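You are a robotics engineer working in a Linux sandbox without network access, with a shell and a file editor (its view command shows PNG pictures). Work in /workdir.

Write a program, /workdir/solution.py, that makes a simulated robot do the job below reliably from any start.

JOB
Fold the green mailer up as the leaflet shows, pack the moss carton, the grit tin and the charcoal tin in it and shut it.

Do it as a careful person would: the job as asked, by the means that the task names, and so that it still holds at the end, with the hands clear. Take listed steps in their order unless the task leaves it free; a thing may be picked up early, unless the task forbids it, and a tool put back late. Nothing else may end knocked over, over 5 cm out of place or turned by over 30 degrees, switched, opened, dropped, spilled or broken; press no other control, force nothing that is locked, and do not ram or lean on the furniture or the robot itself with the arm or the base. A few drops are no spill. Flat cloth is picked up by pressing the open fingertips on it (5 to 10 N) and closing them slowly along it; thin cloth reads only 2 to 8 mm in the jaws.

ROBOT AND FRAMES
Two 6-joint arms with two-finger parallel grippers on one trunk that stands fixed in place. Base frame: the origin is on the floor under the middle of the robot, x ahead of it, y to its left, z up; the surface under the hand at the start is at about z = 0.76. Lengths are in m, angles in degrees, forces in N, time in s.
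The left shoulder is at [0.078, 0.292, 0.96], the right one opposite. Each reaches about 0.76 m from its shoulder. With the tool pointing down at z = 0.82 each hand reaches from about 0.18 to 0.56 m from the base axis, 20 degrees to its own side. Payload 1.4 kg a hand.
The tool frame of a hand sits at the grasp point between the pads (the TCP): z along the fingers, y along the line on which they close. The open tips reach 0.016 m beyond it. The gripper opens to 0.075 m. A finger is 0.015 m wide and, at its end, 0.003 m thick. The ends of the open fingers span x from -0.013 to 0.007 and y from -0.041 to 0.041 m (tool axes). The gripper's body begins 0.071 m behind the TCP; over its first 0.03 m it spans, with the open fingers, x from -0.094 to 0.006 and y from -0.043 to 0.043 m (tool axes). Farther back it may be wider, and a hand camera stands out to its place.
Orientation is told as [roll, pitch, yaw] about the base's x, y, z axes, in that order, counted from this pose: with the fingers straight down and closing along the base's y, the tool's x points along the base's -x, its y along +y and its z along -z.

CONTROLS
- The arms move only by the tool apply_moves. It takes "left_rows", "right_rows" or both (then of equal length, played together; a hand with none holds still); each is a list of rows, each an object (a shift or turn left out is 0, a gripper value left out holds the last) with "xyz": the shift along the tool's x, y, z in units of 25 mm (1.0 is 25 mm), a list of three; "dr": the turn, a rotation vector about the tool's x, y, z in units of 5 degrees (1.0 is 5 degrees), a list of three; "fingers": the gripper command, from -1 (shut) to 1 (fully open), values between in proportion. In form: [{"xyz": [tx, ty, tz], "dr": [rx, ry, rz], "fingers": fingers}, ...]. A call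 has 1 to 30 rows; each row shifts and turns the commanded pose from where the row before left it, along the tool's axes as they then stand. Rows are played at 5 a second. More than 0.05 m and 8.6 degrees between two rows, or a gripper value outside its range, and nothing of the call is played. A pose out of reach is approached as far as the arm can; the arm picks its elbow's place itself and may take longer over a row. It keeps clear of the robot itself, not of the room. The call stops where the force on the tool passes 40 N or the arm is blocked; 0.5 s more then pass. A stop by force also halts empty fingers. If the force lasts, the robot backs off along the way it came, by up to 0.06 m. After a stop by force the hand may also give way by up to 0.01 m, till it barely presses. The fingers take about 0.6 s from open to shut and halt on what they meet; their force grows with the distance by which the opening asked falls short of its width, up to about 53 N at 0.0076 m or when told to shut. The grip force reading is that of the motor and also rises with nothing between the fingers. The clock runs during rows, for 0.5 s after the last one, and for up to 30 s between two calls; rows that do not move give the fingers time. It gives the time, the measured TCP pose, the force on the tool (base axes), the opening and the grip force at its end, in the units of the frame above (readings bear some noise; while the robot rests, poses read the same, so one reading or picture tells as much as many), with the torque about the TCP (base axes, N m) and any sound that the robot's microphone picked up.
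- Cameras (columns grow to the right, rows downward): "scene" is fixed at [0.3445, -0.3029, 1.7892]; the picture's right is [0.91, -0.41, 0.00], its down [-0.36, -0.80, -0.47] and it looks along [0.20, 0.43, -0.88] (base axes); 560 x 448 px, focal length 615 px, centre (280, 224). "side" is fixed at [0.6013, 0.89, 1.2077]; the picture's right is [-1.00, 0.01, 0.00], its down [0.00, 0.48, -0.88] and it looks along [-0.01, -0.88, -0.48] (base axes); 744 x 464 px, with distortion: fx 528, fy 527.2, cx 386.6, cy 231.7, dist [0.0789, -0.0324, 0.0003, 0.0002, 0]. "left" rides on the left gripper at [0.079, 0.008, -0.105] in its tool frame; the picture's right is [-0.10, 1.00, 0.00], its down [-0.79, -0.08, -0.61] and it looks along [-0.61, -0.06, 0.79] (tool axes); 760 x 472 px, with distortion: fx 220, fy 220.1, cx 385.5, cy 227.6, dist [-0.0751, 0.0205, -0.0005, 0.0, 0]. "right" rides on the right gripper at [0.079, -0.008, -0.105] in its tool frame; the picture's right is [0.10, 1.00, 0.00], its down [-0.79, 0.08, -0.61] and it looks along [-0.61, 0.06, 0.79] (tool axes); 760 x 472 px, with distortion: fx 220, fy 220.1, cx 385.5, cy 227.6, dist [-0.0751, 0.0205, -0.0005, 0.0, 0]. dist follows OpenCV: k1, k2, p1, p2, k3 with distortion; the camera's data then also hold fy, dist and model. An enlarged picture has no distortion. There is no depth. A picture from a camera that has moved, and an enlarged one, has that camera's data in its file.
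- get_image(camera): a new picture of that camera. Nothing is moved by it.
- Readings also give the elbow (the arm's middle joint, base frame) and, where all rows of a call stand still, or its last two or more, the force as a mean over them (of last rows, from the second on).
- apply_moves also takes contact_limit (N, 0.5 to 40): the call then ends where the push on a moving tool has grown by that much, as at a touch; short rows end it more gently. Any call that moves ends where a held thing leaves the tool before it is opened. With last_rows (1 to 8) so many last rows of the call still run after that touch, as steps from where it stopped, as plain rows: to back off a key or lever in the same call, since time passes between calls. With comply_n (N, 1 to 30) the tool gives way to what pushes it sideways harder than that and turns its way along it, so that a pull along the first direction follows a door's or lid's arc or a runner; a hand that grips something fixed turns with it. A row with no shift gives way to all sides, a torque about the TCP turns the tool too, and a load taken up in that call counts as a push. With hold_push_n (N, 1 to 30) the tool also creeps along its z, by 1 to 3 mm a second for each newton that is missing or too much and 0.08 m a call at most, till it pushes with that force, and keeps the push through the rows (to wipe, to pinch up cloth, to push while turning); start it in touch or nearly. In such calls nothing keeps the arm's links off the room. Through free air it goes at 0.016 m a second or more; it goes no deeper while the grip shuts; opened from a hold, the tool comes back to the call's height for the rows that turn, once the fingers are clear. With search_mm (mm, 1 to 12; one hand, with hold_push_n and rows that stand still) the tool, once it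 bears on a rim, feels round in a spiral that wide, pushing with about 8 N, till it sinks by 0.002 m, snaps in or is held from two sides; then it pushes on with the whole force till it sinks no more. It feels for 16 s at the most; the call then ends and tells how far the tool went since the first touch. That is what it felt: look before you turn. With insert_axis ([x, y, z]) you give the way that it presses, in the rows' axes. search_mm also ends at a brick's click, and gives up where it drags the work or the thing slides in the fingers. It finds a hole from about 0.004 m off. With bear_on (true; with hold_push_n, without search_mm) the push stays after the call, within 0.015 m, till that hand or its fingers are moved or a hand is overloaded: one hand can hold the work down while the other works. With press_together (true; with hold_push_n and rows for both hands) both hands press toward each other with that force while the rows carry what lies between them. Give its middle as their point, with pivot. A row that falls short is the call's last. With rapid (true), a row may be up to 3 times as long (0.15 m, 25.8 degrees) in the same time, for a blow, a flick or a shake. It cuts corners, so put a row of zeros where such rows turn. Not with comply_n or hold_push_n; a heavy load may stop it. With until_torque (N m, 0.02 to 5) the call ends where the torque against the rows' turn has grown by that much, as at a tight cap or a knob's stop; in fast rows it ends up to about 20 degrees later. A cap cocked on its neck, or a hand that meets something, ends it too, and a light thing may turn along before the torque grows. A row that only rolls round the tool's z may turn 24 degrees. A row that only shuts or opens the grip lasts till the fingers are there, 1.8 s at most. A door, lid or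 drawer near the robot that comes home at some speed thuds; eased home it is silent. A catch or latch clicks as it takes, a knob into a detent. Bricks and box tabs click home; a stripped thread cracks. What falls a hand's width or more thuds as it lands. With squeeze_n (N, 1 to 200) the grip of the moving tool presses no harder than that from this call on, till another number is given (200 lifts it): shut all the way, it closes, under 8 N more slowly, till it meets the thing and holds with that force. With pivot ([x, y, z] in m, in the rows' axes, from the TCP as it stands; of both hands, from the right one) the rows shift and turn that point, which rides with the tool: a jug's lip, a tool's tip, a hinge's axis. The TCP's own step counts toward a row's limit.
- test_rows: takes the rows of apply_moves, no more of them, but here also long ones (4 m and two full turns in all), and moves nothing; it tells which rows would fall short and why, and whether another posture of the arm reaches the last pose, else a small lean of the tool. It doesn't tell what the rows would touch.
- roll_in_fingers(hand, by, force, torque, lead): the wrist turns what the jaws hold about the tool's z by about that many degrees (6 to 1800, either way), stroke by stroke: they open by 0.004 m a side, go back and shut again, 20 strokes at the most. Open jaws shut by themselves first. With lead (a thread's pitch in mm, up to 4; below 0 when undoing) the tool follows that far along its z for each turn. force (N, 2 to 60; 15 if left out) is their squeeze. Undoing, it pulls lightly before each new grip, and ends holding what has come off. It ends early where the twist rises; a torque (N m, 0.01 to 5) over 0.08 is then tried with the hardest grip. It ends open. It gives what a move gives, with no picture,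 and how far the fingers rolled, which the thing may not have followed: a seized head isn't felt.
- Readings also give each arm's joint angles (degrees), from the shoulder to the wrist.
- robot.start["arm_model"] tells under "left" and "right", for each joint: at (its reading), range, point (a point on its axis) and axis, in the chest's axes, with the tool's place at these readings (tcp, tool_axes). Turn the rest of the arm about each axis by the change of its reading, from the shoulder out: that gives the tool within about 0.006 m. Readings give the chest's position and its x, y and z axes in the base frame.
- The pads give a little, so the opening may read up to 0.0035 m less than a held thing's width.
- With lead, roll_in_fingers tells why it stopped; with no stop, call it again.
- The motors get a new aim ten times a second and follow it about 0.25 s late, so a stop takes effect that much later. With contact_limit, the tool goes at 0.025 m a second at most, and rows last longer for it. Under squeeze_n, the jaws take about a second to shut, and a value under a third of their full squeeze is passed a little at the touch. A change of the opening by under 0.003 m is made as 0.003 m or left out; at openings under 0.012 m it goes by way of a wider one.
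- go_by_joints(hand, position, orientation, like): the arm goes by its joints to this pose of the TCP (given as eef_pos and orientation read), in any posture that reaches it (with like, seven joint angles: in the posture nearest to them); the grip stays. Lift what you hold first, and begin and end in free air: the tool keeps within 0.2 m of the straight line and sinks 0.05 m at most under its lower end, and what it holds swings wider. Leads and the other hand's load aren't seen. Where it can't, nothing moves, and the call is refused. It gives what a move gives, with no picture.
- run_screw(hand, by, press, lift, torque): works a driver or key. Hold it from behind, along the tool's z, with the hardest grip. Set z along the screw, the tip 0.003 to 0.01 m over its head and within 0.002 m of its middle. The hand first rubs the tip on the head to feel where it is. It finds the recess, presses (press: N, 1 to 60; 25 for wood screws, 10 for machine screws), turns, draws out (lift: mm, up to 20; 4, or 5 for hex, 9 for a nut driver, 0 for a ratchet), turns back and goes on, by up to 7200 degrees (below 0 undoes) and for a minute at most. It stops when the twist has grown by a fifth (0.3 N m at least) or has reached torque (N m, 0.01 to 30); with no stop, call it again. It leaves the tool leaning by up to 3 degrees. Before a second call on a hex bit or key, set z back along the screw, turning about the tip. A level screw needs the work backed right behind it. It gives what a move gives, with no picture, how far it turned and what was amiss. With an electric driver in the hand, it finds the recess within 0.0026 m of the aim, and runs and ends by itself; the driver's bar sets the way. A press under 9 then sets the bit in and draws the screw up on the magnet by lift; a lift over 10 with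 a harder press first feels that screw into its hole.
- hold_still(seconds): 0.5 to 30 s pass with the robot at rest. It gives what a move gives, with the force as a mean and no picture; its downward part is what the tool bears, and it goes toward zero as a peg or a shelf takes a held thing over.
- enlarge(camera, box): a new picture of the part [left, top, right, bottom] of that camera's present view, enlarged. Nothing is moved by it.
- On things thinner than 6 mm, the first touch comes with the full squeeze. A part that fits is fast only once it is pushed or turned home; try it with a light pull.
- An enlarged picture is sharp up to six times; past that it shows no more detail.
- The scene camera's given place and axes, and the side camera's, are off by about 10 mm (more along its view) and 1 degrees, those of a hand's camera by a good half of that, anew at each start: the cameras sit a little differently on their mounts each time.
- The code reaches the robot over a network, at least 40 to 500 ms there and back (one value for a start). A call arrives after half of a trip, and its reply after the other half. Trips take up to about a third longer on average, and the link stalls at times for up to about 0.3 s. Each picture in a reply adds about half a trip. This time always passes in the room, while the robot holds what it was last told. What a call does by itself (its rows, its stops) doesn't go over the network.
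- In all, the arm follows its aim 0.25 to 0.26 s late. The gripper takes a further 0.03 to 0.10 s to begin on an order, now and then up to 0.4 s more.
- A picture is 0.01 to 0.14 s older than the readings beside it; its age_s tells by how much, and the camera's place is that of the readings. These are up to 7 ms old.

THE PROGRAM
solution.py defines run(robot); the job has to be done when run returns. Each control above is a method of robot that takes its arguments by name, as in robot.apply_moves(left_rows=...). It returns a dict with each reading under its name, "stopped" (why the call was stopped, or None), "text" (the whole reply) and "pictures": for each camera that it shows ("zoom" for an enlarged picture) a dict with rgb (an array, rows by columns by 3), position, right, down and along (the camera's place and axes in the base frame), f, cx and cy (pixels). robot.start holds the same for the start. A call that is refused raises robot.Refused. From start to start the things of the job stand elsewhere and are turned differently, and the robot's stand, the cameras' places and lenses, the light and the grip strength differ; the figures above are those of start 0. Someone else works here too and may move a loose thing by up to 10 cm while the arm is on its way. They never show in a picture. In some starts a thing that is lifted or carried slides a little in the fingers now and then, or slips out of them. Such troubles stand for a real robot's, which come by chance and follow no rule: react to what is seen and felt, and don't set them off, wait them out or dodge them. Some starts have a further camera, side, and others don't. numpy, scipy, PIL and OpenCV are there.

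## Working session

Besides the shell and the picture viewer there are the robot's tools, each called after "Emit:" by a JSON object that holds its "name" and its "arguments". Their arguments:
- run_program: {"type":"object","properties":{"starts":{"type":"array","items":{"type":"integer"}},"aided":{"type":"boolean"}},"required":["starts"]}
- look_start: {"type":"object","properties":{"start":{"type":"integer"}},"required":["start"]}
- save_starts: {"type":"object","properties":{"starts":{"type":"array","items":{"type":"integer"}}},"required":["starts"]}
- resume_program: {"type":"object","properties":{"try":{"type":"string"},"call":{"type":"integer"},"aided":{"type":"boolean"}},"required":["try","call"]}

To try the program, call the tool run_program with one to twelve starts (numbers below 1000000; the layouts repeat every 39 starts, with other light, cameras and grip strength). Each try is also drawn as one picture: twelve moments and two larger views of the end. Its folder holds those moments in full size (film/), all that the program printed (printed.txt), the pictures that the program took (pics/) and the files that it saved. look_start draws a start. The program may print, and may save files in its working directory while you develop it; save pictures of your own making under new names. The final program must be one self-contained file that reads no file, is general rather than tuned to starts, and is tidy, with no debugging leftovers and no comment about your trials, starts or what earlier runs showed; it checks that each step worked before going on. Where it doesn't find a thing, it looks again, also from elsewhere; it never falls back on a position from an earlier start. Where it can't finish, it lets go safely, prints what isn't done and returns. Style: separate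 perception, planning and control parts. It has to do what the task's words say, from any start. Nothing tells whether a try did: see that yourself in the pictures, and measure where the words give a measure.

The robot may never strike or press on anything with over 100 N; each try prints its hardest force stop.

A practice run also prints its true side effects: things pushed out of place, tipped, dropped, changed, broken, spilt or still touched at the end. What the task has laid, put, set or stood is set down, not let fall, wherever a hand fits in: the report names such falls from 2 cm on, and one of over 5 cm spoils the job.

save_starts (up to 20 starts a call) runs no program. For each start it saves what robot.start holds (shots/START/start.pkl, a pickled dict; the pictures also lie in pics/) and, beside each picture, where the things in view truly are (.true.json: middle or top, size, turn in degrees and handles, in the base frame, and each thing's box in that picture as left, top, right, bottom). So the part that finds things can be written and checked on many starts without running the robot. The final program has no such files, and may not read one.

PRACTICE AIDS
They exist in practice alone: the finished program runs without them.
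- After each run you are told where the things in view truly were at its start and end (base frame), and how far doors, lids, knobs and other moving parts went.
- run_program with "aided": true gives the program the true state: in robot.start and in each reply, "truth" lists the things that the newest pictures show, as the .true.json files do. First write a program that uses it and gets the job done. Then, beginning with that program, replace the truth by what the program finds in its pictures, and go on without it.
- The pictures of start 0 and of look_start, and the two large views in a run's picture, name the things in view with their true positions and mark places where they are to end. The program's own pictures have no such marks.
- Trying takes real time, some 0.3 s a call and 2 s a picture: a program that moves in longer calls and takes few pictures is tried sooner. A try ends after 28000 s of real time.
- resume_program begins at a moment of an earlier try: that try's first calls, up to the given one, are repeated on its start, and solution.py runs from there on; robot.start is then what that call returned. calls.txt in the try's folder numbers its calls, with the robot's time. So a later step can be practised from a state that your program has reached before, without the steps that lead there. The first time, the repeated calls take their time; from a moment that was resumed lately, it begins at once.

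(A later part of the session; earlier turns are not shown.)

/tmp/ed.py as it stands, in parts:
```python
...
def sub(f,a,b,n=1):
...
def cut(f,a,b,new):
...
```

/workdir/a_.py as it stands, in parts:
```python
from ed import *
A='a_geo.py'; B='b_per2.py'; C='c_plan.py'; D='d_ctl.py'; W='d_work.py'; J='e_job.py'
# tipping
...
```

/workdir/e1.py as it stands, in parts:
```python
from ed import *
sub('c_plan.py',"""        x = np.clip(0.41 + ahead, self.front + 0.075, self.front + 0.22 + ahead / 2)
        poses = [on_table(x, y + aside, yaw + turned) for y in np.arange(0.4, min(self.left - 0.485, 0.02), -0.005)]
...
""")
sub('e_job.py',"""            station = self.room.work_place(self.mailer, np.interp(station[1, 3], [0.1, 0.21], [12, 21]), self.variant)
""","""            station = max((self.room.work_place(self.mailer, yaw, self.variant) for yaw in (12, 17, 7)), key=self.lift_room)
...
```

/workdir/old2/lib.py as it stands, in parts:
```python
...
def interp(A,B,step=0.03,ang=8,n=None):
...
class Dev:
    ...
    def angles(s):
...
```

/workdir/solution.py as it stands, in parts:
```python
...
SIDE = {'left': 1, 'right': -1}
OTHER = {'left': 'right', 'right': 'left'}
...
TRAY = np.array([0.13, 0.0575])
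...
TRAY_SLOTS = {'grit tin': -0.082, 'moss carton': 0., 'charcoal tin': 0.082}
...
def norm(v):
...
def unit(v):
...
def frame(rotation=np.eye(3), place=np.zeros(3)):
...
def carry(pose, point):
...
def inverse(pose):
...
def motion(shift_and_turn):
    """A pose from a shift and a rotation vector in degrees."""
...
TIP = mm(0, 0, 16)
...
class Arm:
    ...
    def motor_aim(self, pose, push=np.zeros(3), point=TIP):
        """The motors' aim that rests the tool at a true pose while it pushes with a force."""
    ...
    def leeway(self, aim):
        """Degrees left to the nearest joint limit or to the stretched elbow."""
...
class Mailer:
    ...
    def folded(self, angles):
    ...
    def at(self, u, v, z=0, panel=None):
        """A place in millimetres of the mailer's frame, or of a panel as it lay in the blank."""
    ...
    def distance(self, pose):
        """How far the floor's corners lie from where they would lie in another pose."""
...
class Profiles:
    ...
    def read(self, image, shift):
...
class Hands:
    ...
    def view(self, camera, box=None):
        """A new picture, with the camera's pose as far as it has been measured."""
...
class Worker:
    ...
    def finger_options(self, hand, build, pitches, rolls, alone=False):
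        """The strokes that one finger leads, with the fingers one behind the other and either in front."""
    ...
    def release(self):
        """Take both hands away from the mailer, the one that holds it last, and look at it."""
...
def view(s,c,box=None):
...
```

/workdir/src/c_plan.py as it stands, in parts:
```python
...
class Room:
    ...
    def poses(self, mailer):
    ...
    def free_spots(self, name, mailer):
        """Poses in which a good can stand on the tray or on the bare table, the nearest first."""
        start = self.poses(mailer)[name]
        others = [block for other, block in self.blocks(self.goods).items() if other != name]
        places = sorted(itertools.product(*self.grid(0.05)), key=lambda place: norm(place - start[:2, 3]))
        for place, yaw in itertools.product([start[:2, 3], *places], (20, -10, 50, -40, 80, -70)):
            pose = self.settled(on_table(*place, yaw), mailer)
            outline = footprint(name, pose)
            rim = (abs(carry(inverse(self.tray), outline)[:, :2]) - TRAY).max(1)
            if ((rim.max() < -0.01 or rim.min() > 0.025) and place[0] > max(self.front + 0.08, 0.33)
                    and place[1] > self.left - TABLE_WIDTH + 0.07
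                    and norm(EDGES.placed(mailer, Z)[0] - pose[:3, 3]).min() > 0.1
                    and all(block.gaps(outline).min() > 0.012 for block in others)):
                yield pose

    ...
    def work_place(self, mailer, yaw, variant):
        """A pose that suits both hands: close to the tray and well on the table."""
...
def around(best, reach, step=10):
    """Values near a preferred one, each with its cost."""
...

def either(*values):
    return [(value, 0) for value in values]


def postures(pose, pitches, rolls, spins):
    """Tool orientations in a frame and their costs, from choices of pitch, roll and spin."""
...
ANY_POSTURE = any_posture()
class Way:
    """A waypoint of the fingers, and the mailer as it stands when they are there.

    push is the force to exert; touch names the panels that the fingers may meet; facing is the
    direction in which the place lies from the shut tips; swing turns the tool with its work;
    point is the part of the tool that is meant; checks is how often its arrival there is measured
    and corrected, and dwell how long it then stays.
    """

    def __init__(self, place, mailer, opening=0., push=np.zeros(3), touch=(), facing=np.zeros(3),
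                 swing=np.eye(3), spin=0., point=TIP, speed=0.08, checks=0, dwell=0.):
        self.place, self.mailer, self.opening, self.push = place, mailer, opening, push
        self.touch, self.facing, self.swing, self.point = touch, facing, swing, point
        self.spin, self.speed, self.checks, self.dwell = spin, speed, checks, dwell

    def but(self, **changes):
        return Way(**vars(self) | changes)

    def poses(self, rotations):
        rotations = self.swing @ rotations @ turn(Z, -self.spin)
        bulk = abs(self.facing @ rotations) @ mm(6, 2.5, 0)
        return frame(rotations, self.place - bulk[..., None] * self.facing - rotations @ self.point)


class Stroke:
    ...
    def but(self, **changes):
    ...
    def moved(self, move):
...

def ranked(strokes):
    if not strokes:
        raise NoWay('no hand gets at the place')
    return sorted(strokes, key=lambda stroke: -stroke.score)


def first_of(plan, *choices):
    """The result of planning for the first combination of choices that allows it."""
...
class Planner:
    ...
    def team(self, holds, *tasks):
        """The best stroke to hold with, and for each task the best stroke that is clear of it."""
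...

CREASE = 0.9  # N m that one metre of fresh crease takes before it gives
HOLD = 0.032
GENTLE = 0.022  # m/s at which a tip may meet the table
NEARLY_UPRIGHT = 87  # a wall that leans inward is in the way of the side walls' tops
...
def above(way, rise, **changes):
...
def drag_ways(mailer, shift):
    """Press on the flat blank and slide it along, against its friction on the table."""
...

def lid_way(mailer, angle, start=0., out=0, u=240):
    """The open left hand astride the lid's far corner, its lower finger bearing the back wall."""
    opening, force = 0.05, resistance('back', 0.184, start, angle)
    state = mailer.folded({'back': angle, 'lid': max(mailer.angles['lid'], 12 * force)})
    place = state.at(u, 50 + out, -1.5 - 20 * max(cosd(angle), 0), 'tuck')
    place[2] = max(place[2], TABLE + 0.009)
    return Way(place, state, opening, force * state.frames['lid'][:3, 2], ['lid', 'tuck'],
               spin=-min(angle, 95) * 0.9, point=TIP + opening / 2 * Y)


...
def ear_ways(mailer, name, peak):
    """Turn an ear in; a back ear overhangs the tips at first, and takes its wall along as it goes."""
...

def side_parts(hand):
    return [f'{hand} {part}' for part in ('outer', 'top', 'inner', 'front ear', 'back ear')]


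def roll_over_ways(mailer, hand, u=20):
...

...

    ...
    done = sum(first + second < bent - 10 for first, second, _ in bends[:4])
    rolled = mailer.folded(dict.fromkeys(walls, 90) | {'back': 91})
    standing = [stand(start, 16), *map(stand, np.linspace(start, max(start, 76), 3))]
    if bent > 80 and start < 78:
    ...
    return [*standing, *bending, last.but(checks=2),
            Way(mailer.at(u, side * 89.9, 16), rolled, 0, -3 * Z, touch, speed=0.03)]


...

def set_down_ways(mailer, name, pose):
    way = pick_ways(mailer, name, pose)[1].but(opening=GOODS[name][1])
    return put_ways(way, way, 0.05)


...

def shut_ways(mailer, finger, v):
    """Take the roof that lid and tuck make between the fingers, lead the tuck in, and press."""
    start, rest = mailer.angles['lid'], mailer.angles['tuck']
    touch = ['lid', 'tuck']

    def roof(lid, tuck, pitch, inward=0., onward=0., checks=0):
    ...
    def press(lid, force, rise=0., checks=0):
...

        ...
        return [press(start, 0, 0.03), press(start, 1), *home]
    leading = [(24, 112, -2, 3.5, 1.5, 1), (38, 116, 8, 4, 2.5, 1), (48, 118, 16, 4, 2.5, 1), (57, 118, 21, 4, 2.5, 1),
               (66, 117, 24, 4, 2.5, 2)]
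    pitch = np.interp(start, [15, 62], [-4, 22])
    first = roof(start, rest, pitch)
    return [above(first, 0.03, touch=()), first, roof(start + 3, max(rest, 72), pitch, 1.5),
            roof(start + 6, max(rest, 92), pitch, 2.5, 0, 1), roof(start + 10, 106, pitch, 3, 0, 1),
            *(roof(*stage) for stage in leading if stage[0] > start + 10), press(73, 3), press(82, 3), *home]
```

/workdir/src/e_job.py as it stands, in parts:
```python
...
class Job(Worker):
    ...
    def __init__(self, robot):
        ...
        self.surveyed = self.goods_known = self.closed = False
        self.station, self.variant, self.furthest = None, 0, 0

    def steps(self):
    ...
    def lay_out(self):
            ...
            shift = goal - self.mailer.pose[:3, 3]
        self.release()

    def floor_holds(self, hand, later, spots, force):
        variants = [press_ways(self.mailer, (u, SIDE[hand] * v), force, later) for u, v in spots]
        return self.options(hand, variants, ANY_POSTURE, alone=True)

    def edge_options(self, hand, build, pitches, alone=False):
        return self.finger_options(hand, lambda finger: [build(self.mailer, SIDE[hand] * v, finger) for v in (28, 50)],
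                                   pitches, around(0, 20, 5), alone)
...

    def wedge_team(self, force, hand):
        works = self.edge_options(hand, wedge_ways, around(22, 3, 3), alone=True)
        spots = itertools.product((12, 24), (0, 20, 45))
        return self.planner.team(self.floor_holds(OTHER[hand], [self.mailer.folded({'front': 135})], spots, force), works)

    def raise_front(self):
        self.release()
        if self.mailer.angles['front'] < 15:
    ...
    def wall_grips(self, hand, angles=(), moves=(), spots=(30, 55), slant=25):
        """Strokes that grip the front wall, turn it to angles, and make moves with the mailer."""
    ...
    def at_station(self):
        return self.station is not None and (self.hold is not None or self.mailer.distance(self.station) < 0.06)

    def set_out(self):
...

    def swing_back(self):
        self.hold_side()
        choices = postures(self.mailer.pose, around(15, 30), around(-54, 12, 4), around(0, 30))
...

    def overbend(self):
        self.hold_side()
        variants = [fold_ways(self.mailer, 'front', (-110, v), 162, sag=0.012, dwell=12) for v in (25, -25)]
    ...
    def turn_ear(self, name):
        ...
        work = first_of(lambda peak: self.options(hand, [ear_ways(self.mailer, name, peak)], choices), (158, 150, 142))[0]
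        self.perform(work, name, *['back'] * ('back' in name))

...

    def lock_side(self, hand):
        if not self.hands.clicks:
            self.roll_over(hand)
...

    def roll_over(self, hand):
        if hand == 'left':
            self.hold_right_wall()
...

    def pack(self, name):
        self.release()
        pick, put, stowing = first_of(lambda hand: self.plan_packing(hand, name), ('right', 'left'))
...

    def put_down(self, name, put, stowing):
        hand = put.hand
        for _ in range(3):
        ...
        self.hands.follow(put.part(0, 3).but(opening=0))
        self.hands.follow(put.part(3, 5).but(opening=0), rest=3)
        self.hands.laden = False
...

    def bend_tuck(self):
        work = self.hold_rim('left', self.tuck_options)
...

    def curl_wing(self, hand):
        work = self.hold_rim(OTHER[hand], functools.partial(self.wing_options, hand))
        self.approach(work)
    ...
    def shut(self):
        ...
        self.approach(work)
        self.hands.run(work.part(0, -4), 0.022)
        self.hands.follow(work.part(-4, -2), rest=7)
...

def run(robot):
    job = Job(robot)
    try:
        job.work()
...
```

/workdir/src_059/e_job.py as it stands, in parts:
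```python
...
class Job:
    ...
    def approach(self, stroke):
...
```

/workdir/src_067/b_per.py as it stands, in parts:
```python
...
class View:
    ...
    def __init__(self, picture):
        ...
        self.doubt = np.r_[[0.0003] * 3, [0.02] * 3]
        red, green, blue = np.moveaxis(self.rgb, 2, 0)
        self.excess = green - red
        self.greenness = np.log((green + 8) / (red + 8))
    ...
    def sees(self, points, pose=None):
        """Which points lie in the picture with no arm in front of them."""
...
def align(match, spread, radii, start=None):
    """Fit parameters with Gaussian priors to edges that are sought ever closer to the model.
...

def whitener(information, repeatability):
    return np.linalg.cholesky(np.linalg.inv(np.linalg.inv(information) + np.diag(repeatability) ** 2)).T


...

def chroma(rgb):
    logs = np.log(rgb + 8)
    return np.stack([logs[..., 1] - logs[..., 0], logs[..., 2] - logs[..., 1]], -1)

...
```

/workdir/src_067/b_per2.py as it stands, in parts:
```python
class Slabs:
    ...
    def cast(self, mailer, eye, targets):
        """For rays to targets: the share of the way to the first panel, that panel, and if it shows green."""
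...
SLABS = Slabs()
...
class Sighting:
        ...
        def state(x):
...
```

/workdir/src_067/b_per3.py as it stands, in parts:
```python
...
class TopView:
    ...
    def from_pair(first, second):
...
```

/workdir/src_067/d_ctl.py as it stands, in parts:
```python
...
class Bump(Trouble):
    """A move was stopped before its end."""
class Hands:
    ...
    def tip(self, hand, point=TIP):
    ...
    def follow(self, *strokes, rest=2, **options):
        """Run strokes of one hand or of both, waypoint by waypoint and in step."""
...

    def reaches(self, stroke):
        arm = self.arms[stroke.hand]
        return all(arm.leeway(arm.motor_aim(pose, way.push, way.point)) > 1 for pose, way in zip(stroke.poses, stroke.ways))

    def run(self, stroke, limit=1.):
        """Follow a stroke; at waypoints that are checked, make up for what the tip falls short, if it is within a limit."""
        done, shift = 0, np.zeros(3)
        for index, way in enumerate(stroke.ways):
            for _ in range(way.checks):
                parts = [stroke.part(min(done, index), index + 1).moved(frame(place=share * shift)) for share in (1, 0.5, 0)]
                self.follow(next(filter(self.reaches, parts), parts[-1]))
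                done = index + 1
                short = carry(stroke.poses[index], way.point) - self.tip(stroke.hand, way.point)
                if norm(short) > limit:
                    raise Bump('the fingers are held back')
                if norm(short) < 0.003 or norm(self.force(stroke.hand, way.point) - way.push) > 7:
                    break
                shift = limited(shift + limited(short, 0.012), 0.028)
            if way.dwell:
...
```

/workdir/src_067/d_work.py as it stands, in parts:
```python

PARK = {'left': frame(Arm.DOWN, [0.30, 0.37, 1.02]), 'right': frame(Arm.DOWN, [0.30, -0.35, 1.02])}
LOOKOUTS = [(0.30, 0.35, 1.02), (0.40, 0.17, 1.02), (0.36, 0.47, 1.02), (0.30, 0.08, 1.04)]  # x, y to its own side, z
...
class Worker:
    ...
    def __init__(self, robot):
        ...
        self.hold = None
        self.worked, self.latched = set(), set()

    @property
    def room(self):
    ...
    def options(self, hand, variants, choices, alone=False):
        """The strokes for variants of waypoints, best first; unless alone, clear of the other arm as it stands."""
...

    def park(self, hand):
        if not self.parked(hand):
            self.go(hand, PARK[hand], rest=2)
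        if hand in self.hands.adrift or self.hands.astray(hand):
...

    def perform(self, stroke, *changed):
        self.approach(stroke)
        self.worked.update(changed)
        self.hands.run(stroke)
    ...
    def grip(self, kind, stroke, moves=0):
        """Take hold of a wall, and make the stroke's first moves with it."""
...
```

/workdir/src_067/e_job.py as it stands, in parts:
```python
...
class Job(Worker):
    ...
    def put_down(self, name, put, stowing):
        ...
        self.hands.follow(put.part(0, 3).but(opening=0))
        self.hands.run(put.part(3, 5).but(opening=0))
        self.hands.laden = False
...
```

```bash
cd /workdir; cat src/b_per2.py src/b_per3.py
```

```text
class Slabs:
    """The panels as solids between planes, for casting rays at the mailer."""

    def __init__(self):
        count = 2 + max(len(panel.outline) for panel in PANELS.values())
        rows = []
        for panel in PANELS.values():
            middles = (panel.outline + np.roll(panel.outline, -1, 0)) / 2 + 0.0006 * panel.normals
            cut = np.min([other.outside(middles) for other in PANELS.values()], 0) > 0
            planes = np.r_[[[*Z, CARD / 2, 0], [*-Z, CARD / 2, 0]], np.c_[panel.normals, panel.reach, cut]]
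            rows.append(planes[np.arange(count) % len(planes)])
        rows = np.stack(rows, 1)
        self.normals, self.reach, self.cut = rows[..., :3], rows[..., 3], rows[..., 4] > 0

    def cast(self, mailer, eye, targets):
        """For rays to targets: the share of the way to the first panel, that panel, and if it shows green."""
        frames = np.array(list(mailer.frames.values()))
        normals = rotate(frames, self.normals)
        gaps = (self.reach + (normals * (frames[:, :3, 3] - eye)).sum(-1)).astype(np.float32)
        rates = normals.astype(np.float32) @ (targets - eye).astype(np.float32).T + 1e-12
        shares = gaps[..., None] / rates
        entries = np.where(rates < 0, shares, -1)
        entry, leave = entries.max(0), np.where(rates > 0, shares, np.inf).min(0)
        entry[(entry > leave) | (entry < 0)] = np.inf
        panel, rays = entry.argmin(0), np.arange(len(targets))
        share = entry[panel, rays]
        return share, panel, np.isfinite(share) & ~self.cut[entries[:, panel, rays].argmax(0), panel]


SLABS = Slabs()


class Borders:
    """The places in a picture at which a model of the mailer has green card next to something else."""

    SPOT = 4  # pixels within which borders count as one

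    def __init__(self, view, pose, mailer, radius, among=slice(None)):
        eye = pose[:3, 3]
        index = np.arange(len(EDGES.points))[among]
        far = index[EDGES.cut[index] & ~EDGES.slot[index]]
        far, index = np.arange(len(index) + len(far)) >= len(index), np.r_[index, far]
        frames = np.array(list(mailer.frames.values()))[EDGES.panel[index]]
        facing = np.sign(((eye - frames[:, :3, 3]) * frames[:, :3, 2]).sum(1))
        local = EDGES.points[index] + np.where(far, -facing, facing)[:, None] * Z * CARD / 2
        points = carry(frames, local)
        seen = view.sees(points, pose) & (unit(points - eye) @ pose[:3, 2] > 0.4)
        index, far, frames, local, points = (part[seen] for part in (index, far, frames, local, points))
        tangents = rotate(frames, np.cross(Z, EDGES.normals[index]))
        across = np.cross(points - eye, tangents)
        slant = norm(across) / norm(points - eye)
        across *= np.where((across * rotate(frames, EDGES.normals[index])).sum(1) < 0, -1, 1)[:, None]
        across *= 1.6 / view.focal[0] / np.maximum(slant, 0.3)[:, None]
        share, panel, green = (part.reshape(3, -1) for part in SLABS.cast(
            mailer, eye, np.r_[points, points - across, points + across]))
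        green[2] &= ~(EDGES.slot[index] & (panel[2] == 0))
        own = np.where(green[1], panel[1], panel[2]) == EDGES.panel[index]
        keep = (share[0] > 1 - 0.002 / norm(points - eye)) & (green[1] != green[2]) & ~(far & own) & (slant > 0.3)
        outward = unit(across) * np.where(green[1], 1, -1)[:, None]
        self.panel, self.local = EDGES.panel[index][keep], local[keep]
        self.normal = self.pixels = np.zeros((0, 2))
        self.found = np.zeros(0, bool)
        if keep.any():
            profiles = Profiles(view, pose, points[keep], tangents[keep], outward[keep], radius)
            inside = profiles.read(view.greenness, -2)
            fits = (inside > 0.2) & (profiles.read(view.greenness, 1.3) < 0.75 * inside)
            contrast = profiles.fall(view.excess) / np.exp(profiles.read(view.light, 0).mean(1, keepdims=True))
            self.pixels, strength = profiles.best(np.sqrt(np.maximum(contrast, 0)) * fits)
            self.normal, self.found = profiles.normal, (strength > 0.2) & view.framed(self.pixels)

    def misses(self, view, pose, mailer):
        """By how many pixels a state of the mailer misses the borders that were found."""
        frames = np.array(list(mailer.frames.values()))[self.panel]
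        return ((view.pixels(carry(frames, self.local), pose) - self.pixels) * self.normal).sum(1)[self.found]

    def support(self, view, pose, mailer, tolerance):
        """The numbers of spots in the picture that bear a border out, and of those that should show one."""
        shown = view.pixels(carry(np.array(list(mailer.frames.values()))[self.panel], self.local), pose)
        spots = np.round(np.where(self.found[:, None], self.pixels, shown) / self.SPOT) @ [1, 1j]
        spots, index = np.unique(spots, return_inverse=True)
        borne_out = np.zeros(len(spots))
        np.maximum.at(borne_out, index[self.found], np.exp(-(self.misses(view, pose, mailer) / tolerance) ** 2 / 2))
        return borne_out.sum(), len(spots)


def family(name):
    """A panel and all that hang on it."""
    return [name, *(member for child, panel in PANELS.items() if panel.parent == name for member in family(child))]


class Sighting:
    """A state of the mailer, fitted to pictures, and how well it agrees with them."""

    def __init__(self, views, mailer):
        self.views, self.mailer, self.poses = views, mailer, [view.pose for view in views]
        self.doubt, self.score, self.agreement = {}, 0., 0.

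    def evidence(self, mailer, radius, among=slice(None)):
        """The numbers of borders that the pictures bear out, and of those that they should show."""
        return np.sum([Borders(view, pose, mailer, radius, among).support(view, pose, mailer, radius / 2)
                       for view, pose in zip(self.views, self.poses)], 0)

    def scan(self, name, low, high):
        """Try a crease at all angles in a range; the whole mailer's borders decide among the best ones."""
        def merit(state, among=slice(None)):
            surprise = min(abs(state.angles[name] - self.mailer.angles[name]) / 5, 6)
            return self.evidence(state, 7, among) @ [1, -0.3] - surprise

        own = np.flatnonzero(np.isin(EDGES.panel, [list(PANELS).index(member) for member in family(name)]))
        states = [self.mailer.folded({name: angle}) for angle in np.arange(low, high + 1, 4)]
        merits = np.array([merit(state, own[::1 + len(own) // 110]) for state in states])
        peaks = [states[i] for i in np.argsort(-merits) if merits[i] == merits[max(i - 2, 0):i + 3].max()]
        self.mailer = max([self.mailer, *peaks[:3]], key=merit)

    def refine(self, spreads, place, radii):
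        """Fit the pose, the creases and the hand cameras' small errors."""
        start, names = self.mailer, list(spreads)
        spread = np.r_[place, place, 250 * place, list(spreads.values()), np.ravel([view.doubt for view in self.views])]

        def state(x):
            mailer = Mailer(start.pose @ frame(turn(Z, x[2]), [x[0], x[1], 0]), start.angles | {
                name: start.angles[name] + change for name, change in zip(names, x[3:])})
            return mailer, [view.pose @ motion(error) for view, error in zip(self.views, x[3 + len(names):].reshape(-1, 6))]

        def match(x, radius):
            mailer, poses = state(x)
            borders = [Borders(view, pose, mailer, radius) for view, pose in zip(self.views, poses)]

            def distances(y):
                mailer, poses = state(y)
                return np.concatenate([part.misses(*seen, mailer) for part, *seen in zip(borders, self.views, poses)])

            return distances

        x, information, _ = align(match, spread, radii)
        self.mailer, self.poses = state(x)
        self.doubt = dict(zip(names, np.sqrt(np.diag(np.linalg.inv(information)))[3:]))
        borne_out, shown = self.evidence(self.mailer, 3)
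        self.score, self.agreement = borne_out - 0.3 * shown, borne_out / max(shown, 60)


def relocated(view, mailer, shrink=4, border=36):
    """The mailer, shifted and turned to where its outline covers most green in a picture."""
    green = cv2.resize(np.where(view.greenness > 0.2, 1, -1).astype(np.float32), None,
                       fx=1 / shrink, fy=1 / shrink, interpolation=cv2.INTER_AREA)
    centres, radii = view.blockers
    sizes = radii * view.focal[0] / norm(centres - view.pose[:3, 3])
    for pixel, size in zip(np.round(view.pixels(centres) / shrink).astype(int).tolist(), sizes / shrink):
        cv2.circle(green, pixel, int(size + 1), 0, -1)
    padded = np.pad(green, border)

    def placed(yaw):
        turned = mailer.moved(mailer.pose @ frame(turn(Z, yaw)))
        shape = np.zeros_like(green)
        for name, pose in turned.frames.items():
            corners = (view.pixels(carry(pose, PANELS[name].outline)) + 0.5) / shrink - 0.5
            cv2.fillConvexPoly(shape, np.round(corners * 16).astype(np.int32), 1, shift=4)
        scores = cv2.matchTemplate(padded, shape, cv2.TM_CCORR) - 0.5 * norm(np.moveaxis(
            np.indices((2 * border + 1,) * 2) - border, 0, 2)) - 0.3 * abs(yaw)
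        middle = turned.at(20, 0, 50)
        slopes = (view.pixels(middle + 0.01 * np.array([X, Y])) - view.pixels(middle)) / 0.01
        offset = np.array(np.unravel_index(scores.argmax(), scores.shape))[::-1] - border
        return scores.max(), turned.moved(frame(place=[*np.linalg.solve(slopes.T, offset * shrink), 0]) @ turned.pose)

    for yaws in (range(-30, 31, 6), range(-9, 10, 3), (-2, 0, 2)):
        mailer = max(map(placed, yaws), key=lambda result: result[0])[1]
    return mailer


LARGE = ('floor', 'back', 'lid', 'tuck')


def sight_mailer(views, expected, spreads, ranges):
    """The likeliest state of the mailer; the first view is from above.

    spreads tell how far creases may be from their expected angles; some may be anywhere in ranges.
    """
    def fitted(start):
        sighting = Sighting(views, start)
        for large, radii in ((True, (16, 11, 7)), (False, (8, 6, 4, 3))):
            for name in ranges:
                if (name in LARGE) == large:
                    sighting.scan(name, *ranges[name])
            sighting.refine({name: spread for name, spread in spreads.items() if name in LARGE or not large},
                            0.008 if large else 0.004, radii)
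        return sighting

    best = fitted(expected)
    for start in (best.mailer, expected):
        moved = relocated(views[0], start)
        if norm(moved.at(0, 80) - best.mailer.at(0, 80)) + norm(moved.at(0, -80) - best.mailer.at(0, -80)) > 0.01:
            best = max(best, fitted(expected.moved(moved.pose)), key=lambda sighting: sighting.score)
        if best.agreement > 0.7:
            break
    if norm(best.mailer.pose[:3, 3] - expected.pose[:3, 3]) > 0.005:
        best = max(best, fitted(expected.moved(best.mailer.pose)), key=lambda sighting: sighting.score)
    return best


def footprint(name, pose, height=0.):
    """The outline of a good at a height above its underside."""
    length, width, _ = GOODS[name]
    if name in ROUND:
        corners = rotate(turn(Z, np.arange(0, 360, 20)), length / 2 * X)
    else:
        corners = np.array([[1, 1, 0], [-1, 1, 0], [-1, -1, 0], [1, -1, 0]]) * [length / 2, width / 2, 0]
    return carry(pose, corners + height * Z)


def wood_colour(view, room):
    """The chroma and brightness that the table has in a picture."""
    xs, ys = room.grid(0.01)
    rgb, framed = view.from_above(xs, ys)
    colours = np.dstack([chroma(rgb), np.log(rgb.max(2) + 8)])
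    warm = framed & (colours[..., :2] < -0.1).all(2)
    return np.median(colours[warm], 0) if warm.sum() > 30 else np.array([-0.35, -0.4, 5.1])


class TopView:
    """A picture laid on the plane of the goods' tops, with each cell's likeness to each good from -1 to 1."""

    def __init__(self, view, xs, ys, room, mailer):
        self.eye, self.origin, self.cell = view.pose[:3, 3], np.array([xs[0], ys[0]]), xs[1] - xs[0]
        self.level = TABLE + 0.025
        rgb, framed = view.from_above(xs, ys, self.level)
        rough = np.stack([*np.meshgrid(xs[1::3], ys[1::3], indexing='ij')], -1)
        points = np.c_[rough.reshape(-1, 2), np.full(rough[..., 0].size, self.level)]
        free = view.sees(points) & (SLABS.cast(mailer, self.eye, points)[0] > 1) & (unit(points - self.eye)[:, 2] < -0.35)
        free &= (points - self.eye) @ view.pose[:3, 2] > 0.03
        self.seen = framed * cv2.resize(free.reshape(rough.shape[:2]).astype(np.float32), framed.shape[::-1])
        wood = wood_colour(view, room)
        redness, yellowness = np.moveaxis(wood[:2] - chroma(rgb), 2, 0)
        light = np.log(rgb.max(2) + 8) - wood[2]
        around = cv2.medianBlur(np.uint8(np.clip(128 + 50 * light, 0, 255)), round(0.045 / self.cell) * 2 + 1)
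        shade = light - (around / 50 - 128 / 50)
        green = (-redness - 0.55) / 0.08
        grey = np.maximum(np.minimum(-redness - 0.09, -yellowness - 0.1) / 0.06,
                          np.interp(-shade, [0.2, 0.55, 1.0, 1.3], [-1, 0.3, 0.3, 1]))
        glare = np.minimum.reduce([(light - 0.03) / 0.1, (np.hypot(redness, yellowness) - 0.14) / 0.1, -green]).clip(max=0.4)
        likeness = {'moss carton': np.minimum.reduce([yellowness - redness - 0.27, yellowness - 0.1, 0.14 - redness]) / 0.1,
                    'grit tin': (redness - 0.2) / 0.15,
                    'charcoal tin': np.minimum.reduce([grey, -green, (0.35 - np.maximum(redness, yellowness)) / 0.1,
                                                       np.maximum((-light - 0.2) / 0.2, 0.4)])}
        self.likeness = {name: cv2.GaussianBlur(np.float32(np.clip(np.maximum(value, glare), -1, 1) * self.seen),
                                                (0, 0), 0.0015 / self.cell)
                         for name, value in likeness.items()}

    def cells(self, points):
        """Where points appear in the plane, as columns and rows."""
        rays = points - self.eye
        places = self.eye + rays * (self.level - self.eye[2]) / rays[:, 2:]
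        return ((places[:, :2] - self.origin) / self.cell)[:, ::-1]

    def cover(self, name, pose):
        """The likeness that a good's silhouette covers, the part of it that is seen, and its size."""
        corners = self.cells(np.vstack([footprint(name, pose, height) for height in (0.001, GOODS[name][2])]))
        shape = np.zeros(self.seen.shape, np.uint8)
        cv2.fillConvexPoly(shape, cv2.convexHull(np.round(corners * 16).astype(np.int32)), 255, cv2.LINE_AA, 4)
        return np.array([(self.likeness[name] * shape).sum(), (self.seen * shape).sum(), shape.sum()]) / 255


def locate_good(views, name, pose, room, mailer):
    """A good's pose, fitted to pictures from a rough one, and how surely it is that good."""
    span = np.arange(-0.072, 0.0721, 0.0012)
    tops = [TopView(view, pose[0, 3] + span, pose[1, 3] + span, room, mailer) for view in views]

    def cover(pose):
        return sum(top.cover(name, pose) for top in tops)

    pose = room.settled(pose, mailer)
    for step in (0.008, 0.004, 0.002, 0.001):
        moves = [frame(place=step * way) for way in (X, -X, Y, -Y)]
        moves += [frame(turn(Z, way * step * 1200)) for way in (1, -1) if name not in ROUND]
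        for _ in range(5):
            best = max([pose, *(pose @ move for move in moves)], key=lambda moved: cover(moved)[0])
            if best is pose:
                break
            pose = best
    likeness, seen, size = cover(pose)
    return room.settled(pose, mailer), likeness / max(seen, 0.6 * size / len(tops), 1)


def find_goods(views, room, mailer):
    """Rough poses of the goods, wherever they are on the table."""
    xs, ys = room.grid(0.003, -0.02)
    tops = [TopView(view, xs, ys, room, mailer) for view in views]
    weight = np.maximum(sum(top.seen for top in tops), 1)
    half, scores = 18, {}
    for name in GOODS:
        likeness = np.pad(sum(top.likeness[name] for top in tops) / weight, half).astype(np.float32)
        for yaw in [0] if name in ROUND else range(0, 180, 15):
            shape = np.zeros((2 * half + 1,) * 2, np.uint8)
            corners = footprint(name, frame(turn(Z, yaw)))[:, 1::-1] / 0.003 + half
            cv2.fillConvexPoly(shape, np.round(corners * 16).astype(np.int32), 1, shift=4)
            ring = cv2.dilate(shape, np.ones((9, 9), np.uint8)) - cv2.dilate(shape, np.ones((3, 3), np.uint8))
            inside, beside = (cv2.matchTemplate(image, (mask / mask.sum()).astype(np.float32), cv2.TM_CCORR)
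                              for image, mask in ((likeness, shape), (np.maximum(likeness, 0), ring)))
            scores[name, yaw] = np.pad((inside - 1.5 * beside)[15:-15, 15:-15], 15, constant_values=-2)
    poses = {}
    while scores:
        name, yaw = max(scores, key=lambda key: scores[key].max())
        i, j = np.unravel_index(scores[name, yaw].argmax(), weight.shape)
        poses[name] = on_table(xs[i], ys[j], yaw)
        taken = np.hypot(xs[:, None] - xs[i], ys - ys[j]) < 0.034
        scores = {key: np.where(taken, -2, score) for key, score in scores.items() if key[0] != name}
    return poses


def find_tray(goods):
    """The tray's pose from two goods that stand in their row on it, or None."""
    def from_pair(first, second):
        line = (goods[second] - goods[first])[:3, 3]
        middle = goods[first][:3, 3] - unit(line) * TRAY_SLOTS[first]
        yaw = np.degrees(np.arctan2(line[1], line[0]))
        askew = max(abs(wrap(yaw_of(goods[name]) - yaw - 90, 180)) for name in (first, second) if name not in ROUND)
        gap = TRAY_SLOTS[second] - TRAY_SLOTS[first]
        return (abs(norm(line) - gap) + askew / 1500) / gap ** 0.5, on_table(*middle[:2], yaw)

    flaw, tray = min((from_pair(*pair) for pair in itertools.combinations([name for name in TRAY_SLOTS if name in goods], 2)),
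                     key=lambda result: result[0], default=(1, None))
    return tray if flaw < 0.05 else None
```

```bash
cd /workdir; cat > e18.py <<'P'
from ed import *
sub('e_job.py',"put.part(3, 5).but(opening=0), rest=3)","put.part(3, 5).but(opening=0))")
# shut
cut('c_plan.py',"def shut_ways(","    start, rest = mailer.angles['lid']",
'''def shut_ways(mailer, finger, v, ride):
    """Take the roof that lid and tuck make between the fingers, lead the tuck in, and press.

    A finger that rides higher than ride on the bent tuck is too near its crease, and would only push the lid over.
    """
''')
cut('c_plan.py',"    leading = [(24, 112",None,
'''    leading = [(24, 112, -2, 3.5, 1.5, 1), (38, 116, 8, 4, 2.5, 1), (48, 118, 16, 4, 2.5, 1),
               (57, 118, 21, 4, 2.5, 1), (66, 117, 24, 4, 2.5, 2)]
    pitch = np.interp(start, [15, 62], [-4, 22])
    first = roof(start, rest, pitch)
    return [above(first, 0.03, touch=()), first, roof(start + 6, max(rest, 72), pitch, 1.5),
            roof(start + 10, max(rest, 92), pitch, 2.5, 0, 1), roof(start + 12, 106, pitch, 3, 0, 1).but(ride=ride),
            *(roof(*stage) for stage in leading if stage[0] > start + 14), press(73, 3), press(82, 3), *home]
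''')
cut('c_plan.py',"    push is the force to exert;","    def but(self, **changes):\n        return Way",
'''    push is the force to exert; touch names the panels that the fingers may meet; facing is the
    direction in which the place lies from the shut tips; swing turns the tool with its work;
    point is the part of the tool that is meant; checks is how often its arrival there is measured
    and corrected, ride how far above its aim it may then be found, and dwell how long it stays.
    """

    def __init__(self, place, mailer, opening=0., push=np.zeros(3), touch=(), facing=np.zeros(3),
                 swing=np.eye(3), spin=0., point=TIP, speed=0.08, checks=0, ride=np.inf, dwell=0.):
        self.place, self.mailer, self.opening, self.push = place, mailer, opening, push
        self.touch, self.facing, self.swing, self.point = touch, facing, swing, point
        self.spin, self.speed, self.checks, self.ride, self.dwell = spin, speed, checks, ride, dwell

''')
cut('d_ctl.py',"    def reaches(self, stroke):","                if norm(short) < 0.003",
'''    def reaches(self, stroke):
        arm = self.arms[stroke.hand]
        return all(arm.leeway(arm.motor_aim(pose, way.push, way.point)) > 1
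                   for pose, way in zip(stroke.poses, stroke.ways))

    def run(self, stroke, limit=np.inf):
        """Follow a stroke; at waypoints that are checked, make up for what the tip falls short, up to a limit."""
        done, shift = 0, np.zeros(3)
        for index, way in enumerate(stroke.ways):
            for _ in range(way.checks):
                part = stroke.part(min(done, index), index + 1)
                parts = [part.moved(frame(place=share * shift)) for share in (1, 0.5, 0)]
                self.follow(next(filter(self.reaches, parts), parts[-1]))
                done = index + 1
                short = carry(stroke.poses[index], way.point) - self.tip(stroke.hand, way.point)
                if norm(short) > limit or -(short + shift)[2] > way.ride:
                    raise Bump('the fingers are held back')
''')
cut('e_job.py',"        self.release()\n        work = first_of(lambda hand: self.finger_options(\n            hand, lambda finger: [shut_ways","        self.hands.run(work.part(0, -4)",
'''        self.release()
        work = first_of(self.shut_options, ('right', 'left'))[0]
        self.approach(work)
        self.shuttings += 1
''')
sub('e_job.py',"    def bend_tuck(self):",
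'''    def shut_options(self, hand):
        ride = 0.0065 if self.shuttings < 2 else np.inf
        return self.finger_options(
            hand, lambda finger: [shut_ways(self.mailer, finger, SIDE[hand] * v, ride) for v in (10, 35)],
            either(0), around(-SIDE[hand] * 20, 20, 5))

    def bend_tuck(self):''')
sub('e_job.py',"        self.station, self.variant, self.furthest = None, 0, 0\n","        self.station = None  # the mailer's pose for the work\n        self.variant = self.furthest = self.shuttings = 0\n")
sub('e_job.py',"""        return self.station is not None and (self.hold is not None or self.mailer.distance(self.station) < 0.06)
""","""        if self.shuttings and self.mailer.angles['lid'] > 25:
            return True
        return self.station is not None and (self.hold is not None or self.mailer.distance(self.station) < 0.06)
""")
P
python3 e18.py; ./mk final; awk 'length>120{print FILENAME":"FNR": "$0}' src/*.py; python3 -m pyflakes solution.py 2>&1 | head; python3 - <<'P'
import ast,re,collections
s=open('/workdir/solution.py').read(); t=ast.parse(s)
names=set()
for n in ast.walk(t):
    if isinstance(n,(ast.FunctionDef,ast.ClassDef)): names.add(n.name)
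    if isinstance(n,ast.Name) and isinstance(n.ctx,ast.Store): names.add(n.id)
    if isinstance(n,ast.Attribute) and isinstance(n.ctx,ast.Store): names.add(n.attr)
    if isinstance(n,ast.arg): names.add(n.arg)
loads=collections.Counter()
for n in ast.walk(t):
    if isinstance(n,ast.Name) and isinstance(n.ctx,ast.Load): loads[n.id]+=1
    if isinstance(n,ast.Attribute) and isinstance(n.ctx,ast.Load): loads[n.attr]+=1
print('never read:',sorted(x for x in names if not loads[x]))
for f in ast.walk(t):
    if isinstance(f,ast.FunctionDef):
        L={n.id for n in ast.walk(f) if isinstance(n,ast.Name) and isinstance(n.ctx,ast.Load)}
        S={n.id for n in ast.walk(f) if isinstance(n,ast.Name) and isinstance(n.ctx,ast.Store)}|{a.arg for a in ast.walk(f) if isinstance(a,ast.arg)}
        u=S-L-{'_','self'}
        if u: print(f.name,u)
P
grep -n "doubt" src/*.py | cut -c1-140
```

```text
src/b_per.py:187:     return np.inf if poses[1][2] < 0.6 * poses[0][2] else pixels * norm(blank.at(0, 0) - before.pose[:3, 3]) / before.focal[0]
src/b_per2.py:125:             return mailer, [view.pose @ motion(error) for view, error in zip(self.views, x[3 + len(names):].reshape(-1, 6))]
src/b_per3.py:31:         free = view.sees(points) & (SLABS.cast(mailer, self.eye, points)[0] > 1) & (unit(points - self.eye)[:, 2] < -0.35)
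src/b_per3.py:42:         glare = np.minimum.reduce([(light - 0.03) / 0.1, (np.hypot(redness, yellowness) - 0.14) / 0.1, -green]).clip(max=0.4)
src/b_per3.py:43:         likeness = {'moss carton': np.minimum.reduce([yellowness - redness - 0.27, yellowness - 0.1, 0.14 - redness]) / 0.1,
src/b_per3.py:122:     flaw, tray = min((from_pair(*pair) for pair in itertools.combinations([name for name in TRAY_SLOTS if name in goods], 2)),
src/c_plan.py:91:         """The shift to the nearest place for the blank at which its front edge is on the table or well over its brink."""
src/c_plan.py:107:         xs = np.clip(np.interp(ys, [0.12, 0.2], [0.41, 0.38]) + ahead, self.front + 0.075, self.front + 0.22 + ahead / 2)
src/c_plan.py:554:     return [way(245, 15, 0, 0).but(mailer=lifted), way(200, 9, 0, 0).but(mailer=lifted), *(way(*stage) for stage in rise),
src/c_plan.py:633:     bends = [(4, 4, 30), (20, 15, 30), (38, 28, 31), (52, 42, 32), (58, 56, 36), (62, 72, 42), (64, 86, 48), (66, 98, 50)]
src/c_plan.py:719:     """Sweep a wing round with the nearer finger as the lid gives way, and pinch it toward the lid that the other backs."""
src/e_job.py:92:             self.perform(first_of(lambda hand: self.options(hand, [drag_ways(self.mailer, shift)], ANY_POSTURE), SIDE)[0])
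src/e_job.py:121:         return self.planner.team(self.floor_holds(OTHER[hand], [self.mailer.folded({'front': 135})], spots, force), works)
src/e_job.py:155:             station = max((self.room.work_place(self.mailer, yaw, self.variant) for yaw in (12, 17, 7)), key=self.lift_room)
src/e_job.py:159:                 self.grip('carry', first_of(lambda hand: self.wall_grips(hand, moves=moves), ('right', 'left'))[0], len(moves))
src/e_job.py:240:         choices = postures(self.mailer.pose, around(18, 30, 6), around(-SIDE[hand] * 32, 18, 6), around(SIDE[hand] * 65, 48, 12))
src/e_job.py:241:         work = first_of(lambda peak: self.options(hand, [ear_ways(self.mailer, name, peak)], choices), (158, 150, 142))[0]
python3.13: No module named pyflakes
never read: ['_', 'blue']
__init__ {'blue'}
src/b_per.py:25:        self.doubt = np.r_[[0.0003] * 3, [0.02] * 3]
src/b_per2.py:98:        self.doubt, self.score, self.agreement = {}, 0., 0.
src/b_per2.py:120:        spread = np.r_[place, place, 250 * place, list(spreads.values()), np.ravel([view.doubt for view in self.views])]
src/b_per2.py:139:        self.doubt = dict(zip(names, np.sqrt(np.diag(np.linalg.inv(information)))[3:]))
src/d_ctl.py:65:            view.doubt = np.r_[[0.002] * 3, [0.5] * 3]
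```

```bash
cd /workdir; grep -l "GAVE UP" runs/06[3-7]*/log.txt | head; cat > e18.py <<'P'
from ed import *
sub('b_per.py',"""    return np.inf if poses[1][2] < 0.6 * poses[0][2] else pixels * norm(blank.at(0, 0) - before.pose[:3, 3]) / before.focal[0]
""","""    if poses[1][2] < 0.6 * poses[0][2]:
        return np.inf
    return pixels * norm(blank.at(0, 0) - before.pose[:3, 3]) / before.focal[0]
""")
sub('b_per.py',"        red, green, blue = np.moveaxis(self.rgb, 2, 0)\n","        red, green = self.rgb[..., 0], self.rgb[..., 1]\n")
sub('b_per.py',"        self.doubt = np.r_[[0.0003] * 3, [0.02] * 3]\n","        self.doubt = np.r_[[0.0003] * 3, [0.02] * 3]  # how far the camera's place and axes may be off\n")
sub('b_per.py',"def whitener(information, repeatability):\n",'def whitener(information, repeatability):\n    """The matrix that scales a measurement\'s errors to unit spread."""\n')
sub('b_per.py',"def chroma(rgb):\n",'def chroma(rgb):\n    """Colour without brightness: the logarithms of green over red and of blue over green."""\n')
sub('b_per2.py',"""            return mailer, [view.pose @ motion(error) for view, error in zip(self.views, x[3 + len(names):].reshape(-1, 6))]
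""","""            errors = x[3 + len(names):].reshape(-1, 6)
            return mailer, [view.pose @ motion(error) for view, error in zip(self.views, errors)]
""")
sub('b_per2.py',"        self.doubt, self.score, self.agreement = {}, 0., 0.\n","        self.score = self.agreement = 0.\n")
sub('b_per2.py',"""        x, information, _ = align(match, spread, radii)
        self.mailer, self.poses = state(x)
        self.doubt = dict(zip(names, np.sqrt(np.diag(np.linalg.inv(information)))[3:]))
""","""        self.mailer, self.poses = state(align(match, spread, radii)[0])
""")
sub('b_per3.py',"""        free = view.sees(points) & (SLABS.cast(mailer, self.eye, points)[0] > 1) & (unit(points - self.eye)[:, 2] < -0.35)
        free &= (points - self.eye) @ view.pose[:3, 2] > 0.03
""","""        free = view.sees(points) & (SLABS.cast(mailer, self.eye, points)[0] > 1)
        free &= (unit(points - self.eye)[:, 2] < -0.35) & ((points - self.eye) @ view.pose[:3, 2] > 0.03)
""")
cut('b_per3.py',"        glare = np.minimum.reduce(","        self.likeness = {name",
"""        least = np.minimum.reduce
        glare = least([(light - 0.03) / 0.1, (np.hypot(redness, yellowness) - 0.14) / 0.1, -green]).clip(max=0.4)
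        likeness = {'moss carton': least([yellowness - redness - 0.27, yellowness - 0.1, 0.14 - redness]) / 0.1,
                    'grit tin': (redness - 0.2) / 0.15,
                    'charcoal tin': least([grey, -green, (0.35 - np.maximum(redness, yellowness)) / 0.1,
                                           np.maximum((-light - 0.2) / 0.2, 0.4)])}
""")
cut('b_per3.py',"    flaw, tray = min(","    return tray if","""    pairs = itertools.combinations([name for name in TRAY_SLOTS if name in goods], 2)
    flaw, tray = min((from_pair(*pair) for pair in pairs), key=lambda result: result[0], default=(1, None))
""")
sub('c_plan.py','"""The shift to the nearest place for the blank at which its front edge is on the table or well over its brink."""',
 '"""The least shift after which the blank\'s front edge is on the table or well over its brink."""')
sub('c_plan.py',"""        xs = np.clip(np.interp(ys, [0.12, 0.2], [0.41, 0.38]) + ahead, self.front + 0.075, self.front + 0.22 + ahead / 2)
""","""        xs = np.interp(ys, [0.12, 0.2], [0.41, 0.38]) + ahead
        xs = np.clip(xs, self.front + 0.075, self.front + 0.22 + ahead / 2)
""")
sub('c_plan.py',"""            rim = (abs(carry(inverse(self.tray), outline)[:, :2]) - TRAY).max(1)
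""","""            rim = np.ones(1) if self.tray is None else (abs(carry(inverse(self.tray), outline)[:, :2]) - TRAY).max(1)
""")
cut('c_plan.py',"    return [way(245, 15, 0, 0).but(mailer=lifted)","\n\ndef lid_way","""    return [way(245, 15, 0, 0).but(mailer=lifted), way(200, 9, 0, 0).but(mailer=lifted),
            *(way(*stage) for stage in rise), way(106, 56, 82, 2), way(95, 54, 92, 2),
            way(115, 56, 72, 0.7), way(145, 52, 50, 0), way(175, 55, 48, 0)]
""")
sub('c_plan.py',"""    bends = [(4, 4, 30), (20, 15, 30), (38, 28, 31), (52, 42, 32), (58, 56, 36), (62, 72, 42), (64, 86, 48), (66, 98, 50)]
""","""    bends = [(4, 4, 30), (20, 15, 30), (38, 28, 31), (52, 42, 32),
             (58, 56, 36), (62, 72, 42), (64, 86, 48), (66, 98, 50)]
""")
sub('c_plan.py','"""Sweep a wing round with the nearer finger as the lid gives way, and pinch it toward the lid that the other backs."""',
 '"""Sweep a wing round with the nearer finger, and pinch it toward the lid that the other finger backs."""')
sub('c_plan.py',"    rolled = mailer.folded(dict.fromkeys(walls, 90) | {'back': 91})\n","    home = mailer.folded(dict.fromkeys(walls, 90) | {'back': 91})\n")
sub('c_plan.py',"Way(mailer.at(u, side * 89.9, 16), rolled, 0,","Way(mailer.at(u, side * 89.9, 16), home, 0,")
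sub('c_plan.py',"CREASE = 0.9  #","# Planning: the waypoints of each fold, of packing and of closing\n\nCREASE = 0.9  #")
sub('c_plan.py',"HOLD = 0.032\n","HOLD = 0.032  # opening with which the fingers come down over a wall\n")
sub('c_plan.py',"def ranked(strokes):\n",'def ranked(strokes):\n    """Strokes with the best one first; there has to be one."""\n')
sub('c_plan.py',"def either(*values):\n",'def either(*values):\n    """Values that cost the same."""\n')
sub('c_plan.py',"def side_parts(hand):\n",'def side_parts(hand):\n    """The panels that make up a side wall."""\n')
sub('c_plan.py',"def set_down_ways(mailer, name, pose):\n",'def set_down_ways(mailer, name, pose):\n    """Set a held good down outside the mailer."""\n')
sub('e_job.py',"""            self.perform(first_of(lambda hand: self.options(hand, [drag_ways(self.mailer, shift)], ANY_POSTURE), SIDE)[0])
""","""            self.perform(first_of(self.options, SIDE, [[drag_ways(self.mailer, shift)]], [ANY_POSTURE])[0])
""")
sub('e_job.py',"""        spots = itertools.product((12, 24), (0, 20, 45))
        return self.planner.team(self.floor_holds(OTHER[hand], [self.mailer.folded({'front': 135})], spots, force), works)
""","""        later, spots = [self.mailer.folded({'front': 135})], itertools.product((12, 24), (0, 20, 45))
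        return self.planner.team(self.floor_holds(OTHER[hand], later, spots, force), works)
""")
sub('e_job.py',"""            station = max((self.room.work_place(self.mailer, yaw, self.variant) for yaw in (12, 17, 7)), key=self.lift_room)
""","""            stations = [self.room.work_place(self.mailer, yaw, self.variant) for yaw in (12, 17, 7)]
            station = max(stations, key=self.lift_room)
""")
sub('e_job.py',"""                self.grip('carry', first_of(lambda hand: self.wall_grips(hand, moves=moves), ('right', 'left'))[0], len(moves))
""","""                grips = first_of(functools.partial(self.wall_grips, moves=moves), ('right', 'left'))
                self.grip('carry', grips[0], len(moves))
""")
cut('e_job.py',"        choices = postures(self.mailer.pose, around(18, 30, 6)","        self.perform(work, name,","""        choices = postures(self.mailer.pose, around(18, 30, 6), around(-SIDE[hand] * 32, 18, 6),
                           around(SIDE[hand] * 65, 48, 12))
        work = first_of(lambda peak: self.options(hand, [ear_ways(self.mailer, name, peak)], choices),
                        (158, 150, 142))[0]
""")
for a,b in [("    def floor_holds(self, hand, later, spots, force):\n",'Strokes that press the floor on the table, clear of the mailer\'s later states.'),
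 ("    def edge_options(self, hand, build, pitches, alone=False):\n","Strokes that work on the front wall's edge."),
 ("    def wedge_team(self, force, hand):\n","A stroke that holds the floor down, and one that raises the front wall beside it."),
 ("    def raise_front(self):\n","Lever the front wall's edge off the table, then raise the wall against a held floor."),
 ("    def swing_back(self):\n","Swing the back wall so far past upright that it springs back to nearly upright."),
 ("    def overbend(self):\n","Push the front wall so far past upright that it springs back to upright."),
 ("    def lock_side(self, hand):\n","Roll an inner wall down; the clicks of its tabs tell that it is locked."),
 ("    def roll_over(self, hand):\n","Turn an inner wall over the ears and latch it, while the other hand holds the mailer."),
 ("    def pack(self, name):\n","Take a good to its berth; if that goes wrong with the good in the hand, put it back."),
 ("    def put_down(self, name, put, stowing):\n","Carry a good to where a stroke sets it down; a berth is looked at once more from above it."),
 ("    def bend_tuck(self):\n","Grip the tuck flap and bend it so far that it stays bent."),
 ("    def curl_wing(self, hand):\n","Bend a wing of the lid so far that it springs back to square.")]:
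    sub('e_job.py',a,a+'        """'+b+'"""\n')
sub('d_work.py',"    def perform(self, stroke, *changed):\n",'    def perform(self, stroke, *changed):\n        """Make a stroke, and look at the creases that it changes."""\n')
sub('d_work.py',"    def park(self, hand):\n",'    def park(self, hand):\n        """Take a hand out of the way of the work and of the scene camera."""\n')
sub('d_work.py',"PARK = {","# Control: looking, moving and holding at the mailer\n\nPARK = {")
sub('d_work.py',"        self.worked, self.latched = set(), set()\n","        self.worked, self.latched = set(), set()  # creases that were bent, and sides that are locked\n")
sub('e_job.py',"def run(robot):\n    job","def run(robot):\n    \"\"\"Do the job, and leave the hands clear of the mailer however it ends.\"\"\"\n    job")
P
python3 e18.py && ./mk final; awk 'length>120{print FILENAME":"FNR": "$0}' src/*.py; grep -n -i "truth\|debug\|trial\|start 0\|run 0" solution.py; wc -l solution.py; cat /tmp/devtest.py | head -60
```

```text
runs/064_start0/log.txt
runs/064_start1/log.txt
runs/064_start11/log.txt
runs/064_start15/log.txt
runs/064_start20/log.txt
runs/064_start4/log.txt
runs/064_start7/log.txt
runs/064_start9/log.txt
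2815 solution.py
import pickle,json,runpy,sys,numpy as np,glob
G=runpy.run_path('/workdir/solution.py'); G=G['run'].__globals__
from scipy.spatial.transform import Rotation as Rot
st=pickle.load(open('/workdir/shots/3/start.pkl','rb'))
tr=json.load(open(glob.glob('/workdir/shots/3/**/*scene.true.json',recursive=True)[0]))
tr=tr if isinstance(tr,list) else tr.get('things',tr)
class R:
    Refused=ValueError
    def __init__(s): s.start=dict(st,truth=tr); s.r={k:v for k,v in st.items() if k!='pictures'}; s.r['stopped']=None; s.r['text']=''
    def apply_moves(s,**k):
        H=G['JOB'].hands; s.r=dict(s.r); s.r['time_s']+=3
        for h in('left','right'):
            T=H.aim[h]; s.r[h+'_eef_pos']=T[:3,3]; s.r[h+'_orientation']=Rot.from_matrix(T[:3,:3]@G['Arm'].DOWN).as_euler('xyz',degrees=True); s.r[h+'_opening']=max(H.opening[h],.0025)
        return s.r
    def hold_still(s,seconds): return s.r
    def go_by_joints(s,hand,position,orientation,like): s.r=dict(s.r,**{hand+"_eef_pos":position,hand+"_orientation":orientation}); return s.r
    def get_image(s,camera): return dict(s.r,pictures={camera:st['pictures'][camera]},truth=tr)
    def enlarge(s,camera,box): return dict(s.r,pictures={'zoom':st['pictures'][camera]},truth=tr)
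J=G['Job']
def survey(s):
    for h in('left','right'): s.park(h)
    s.mailer=s.find_blank(); s.hands.cameras['scene']=s.scene.pose
if len(sys.argv)>1:
    J.survey=survey; _s=G['_sight']; G['_sight']=lambda v,e,s,r: type('S',(),dict(score=1,agreement=.9,mailer=e)); J.find_goods=lambda s:None; G['LIMIT']=500
G['run'](R())
```

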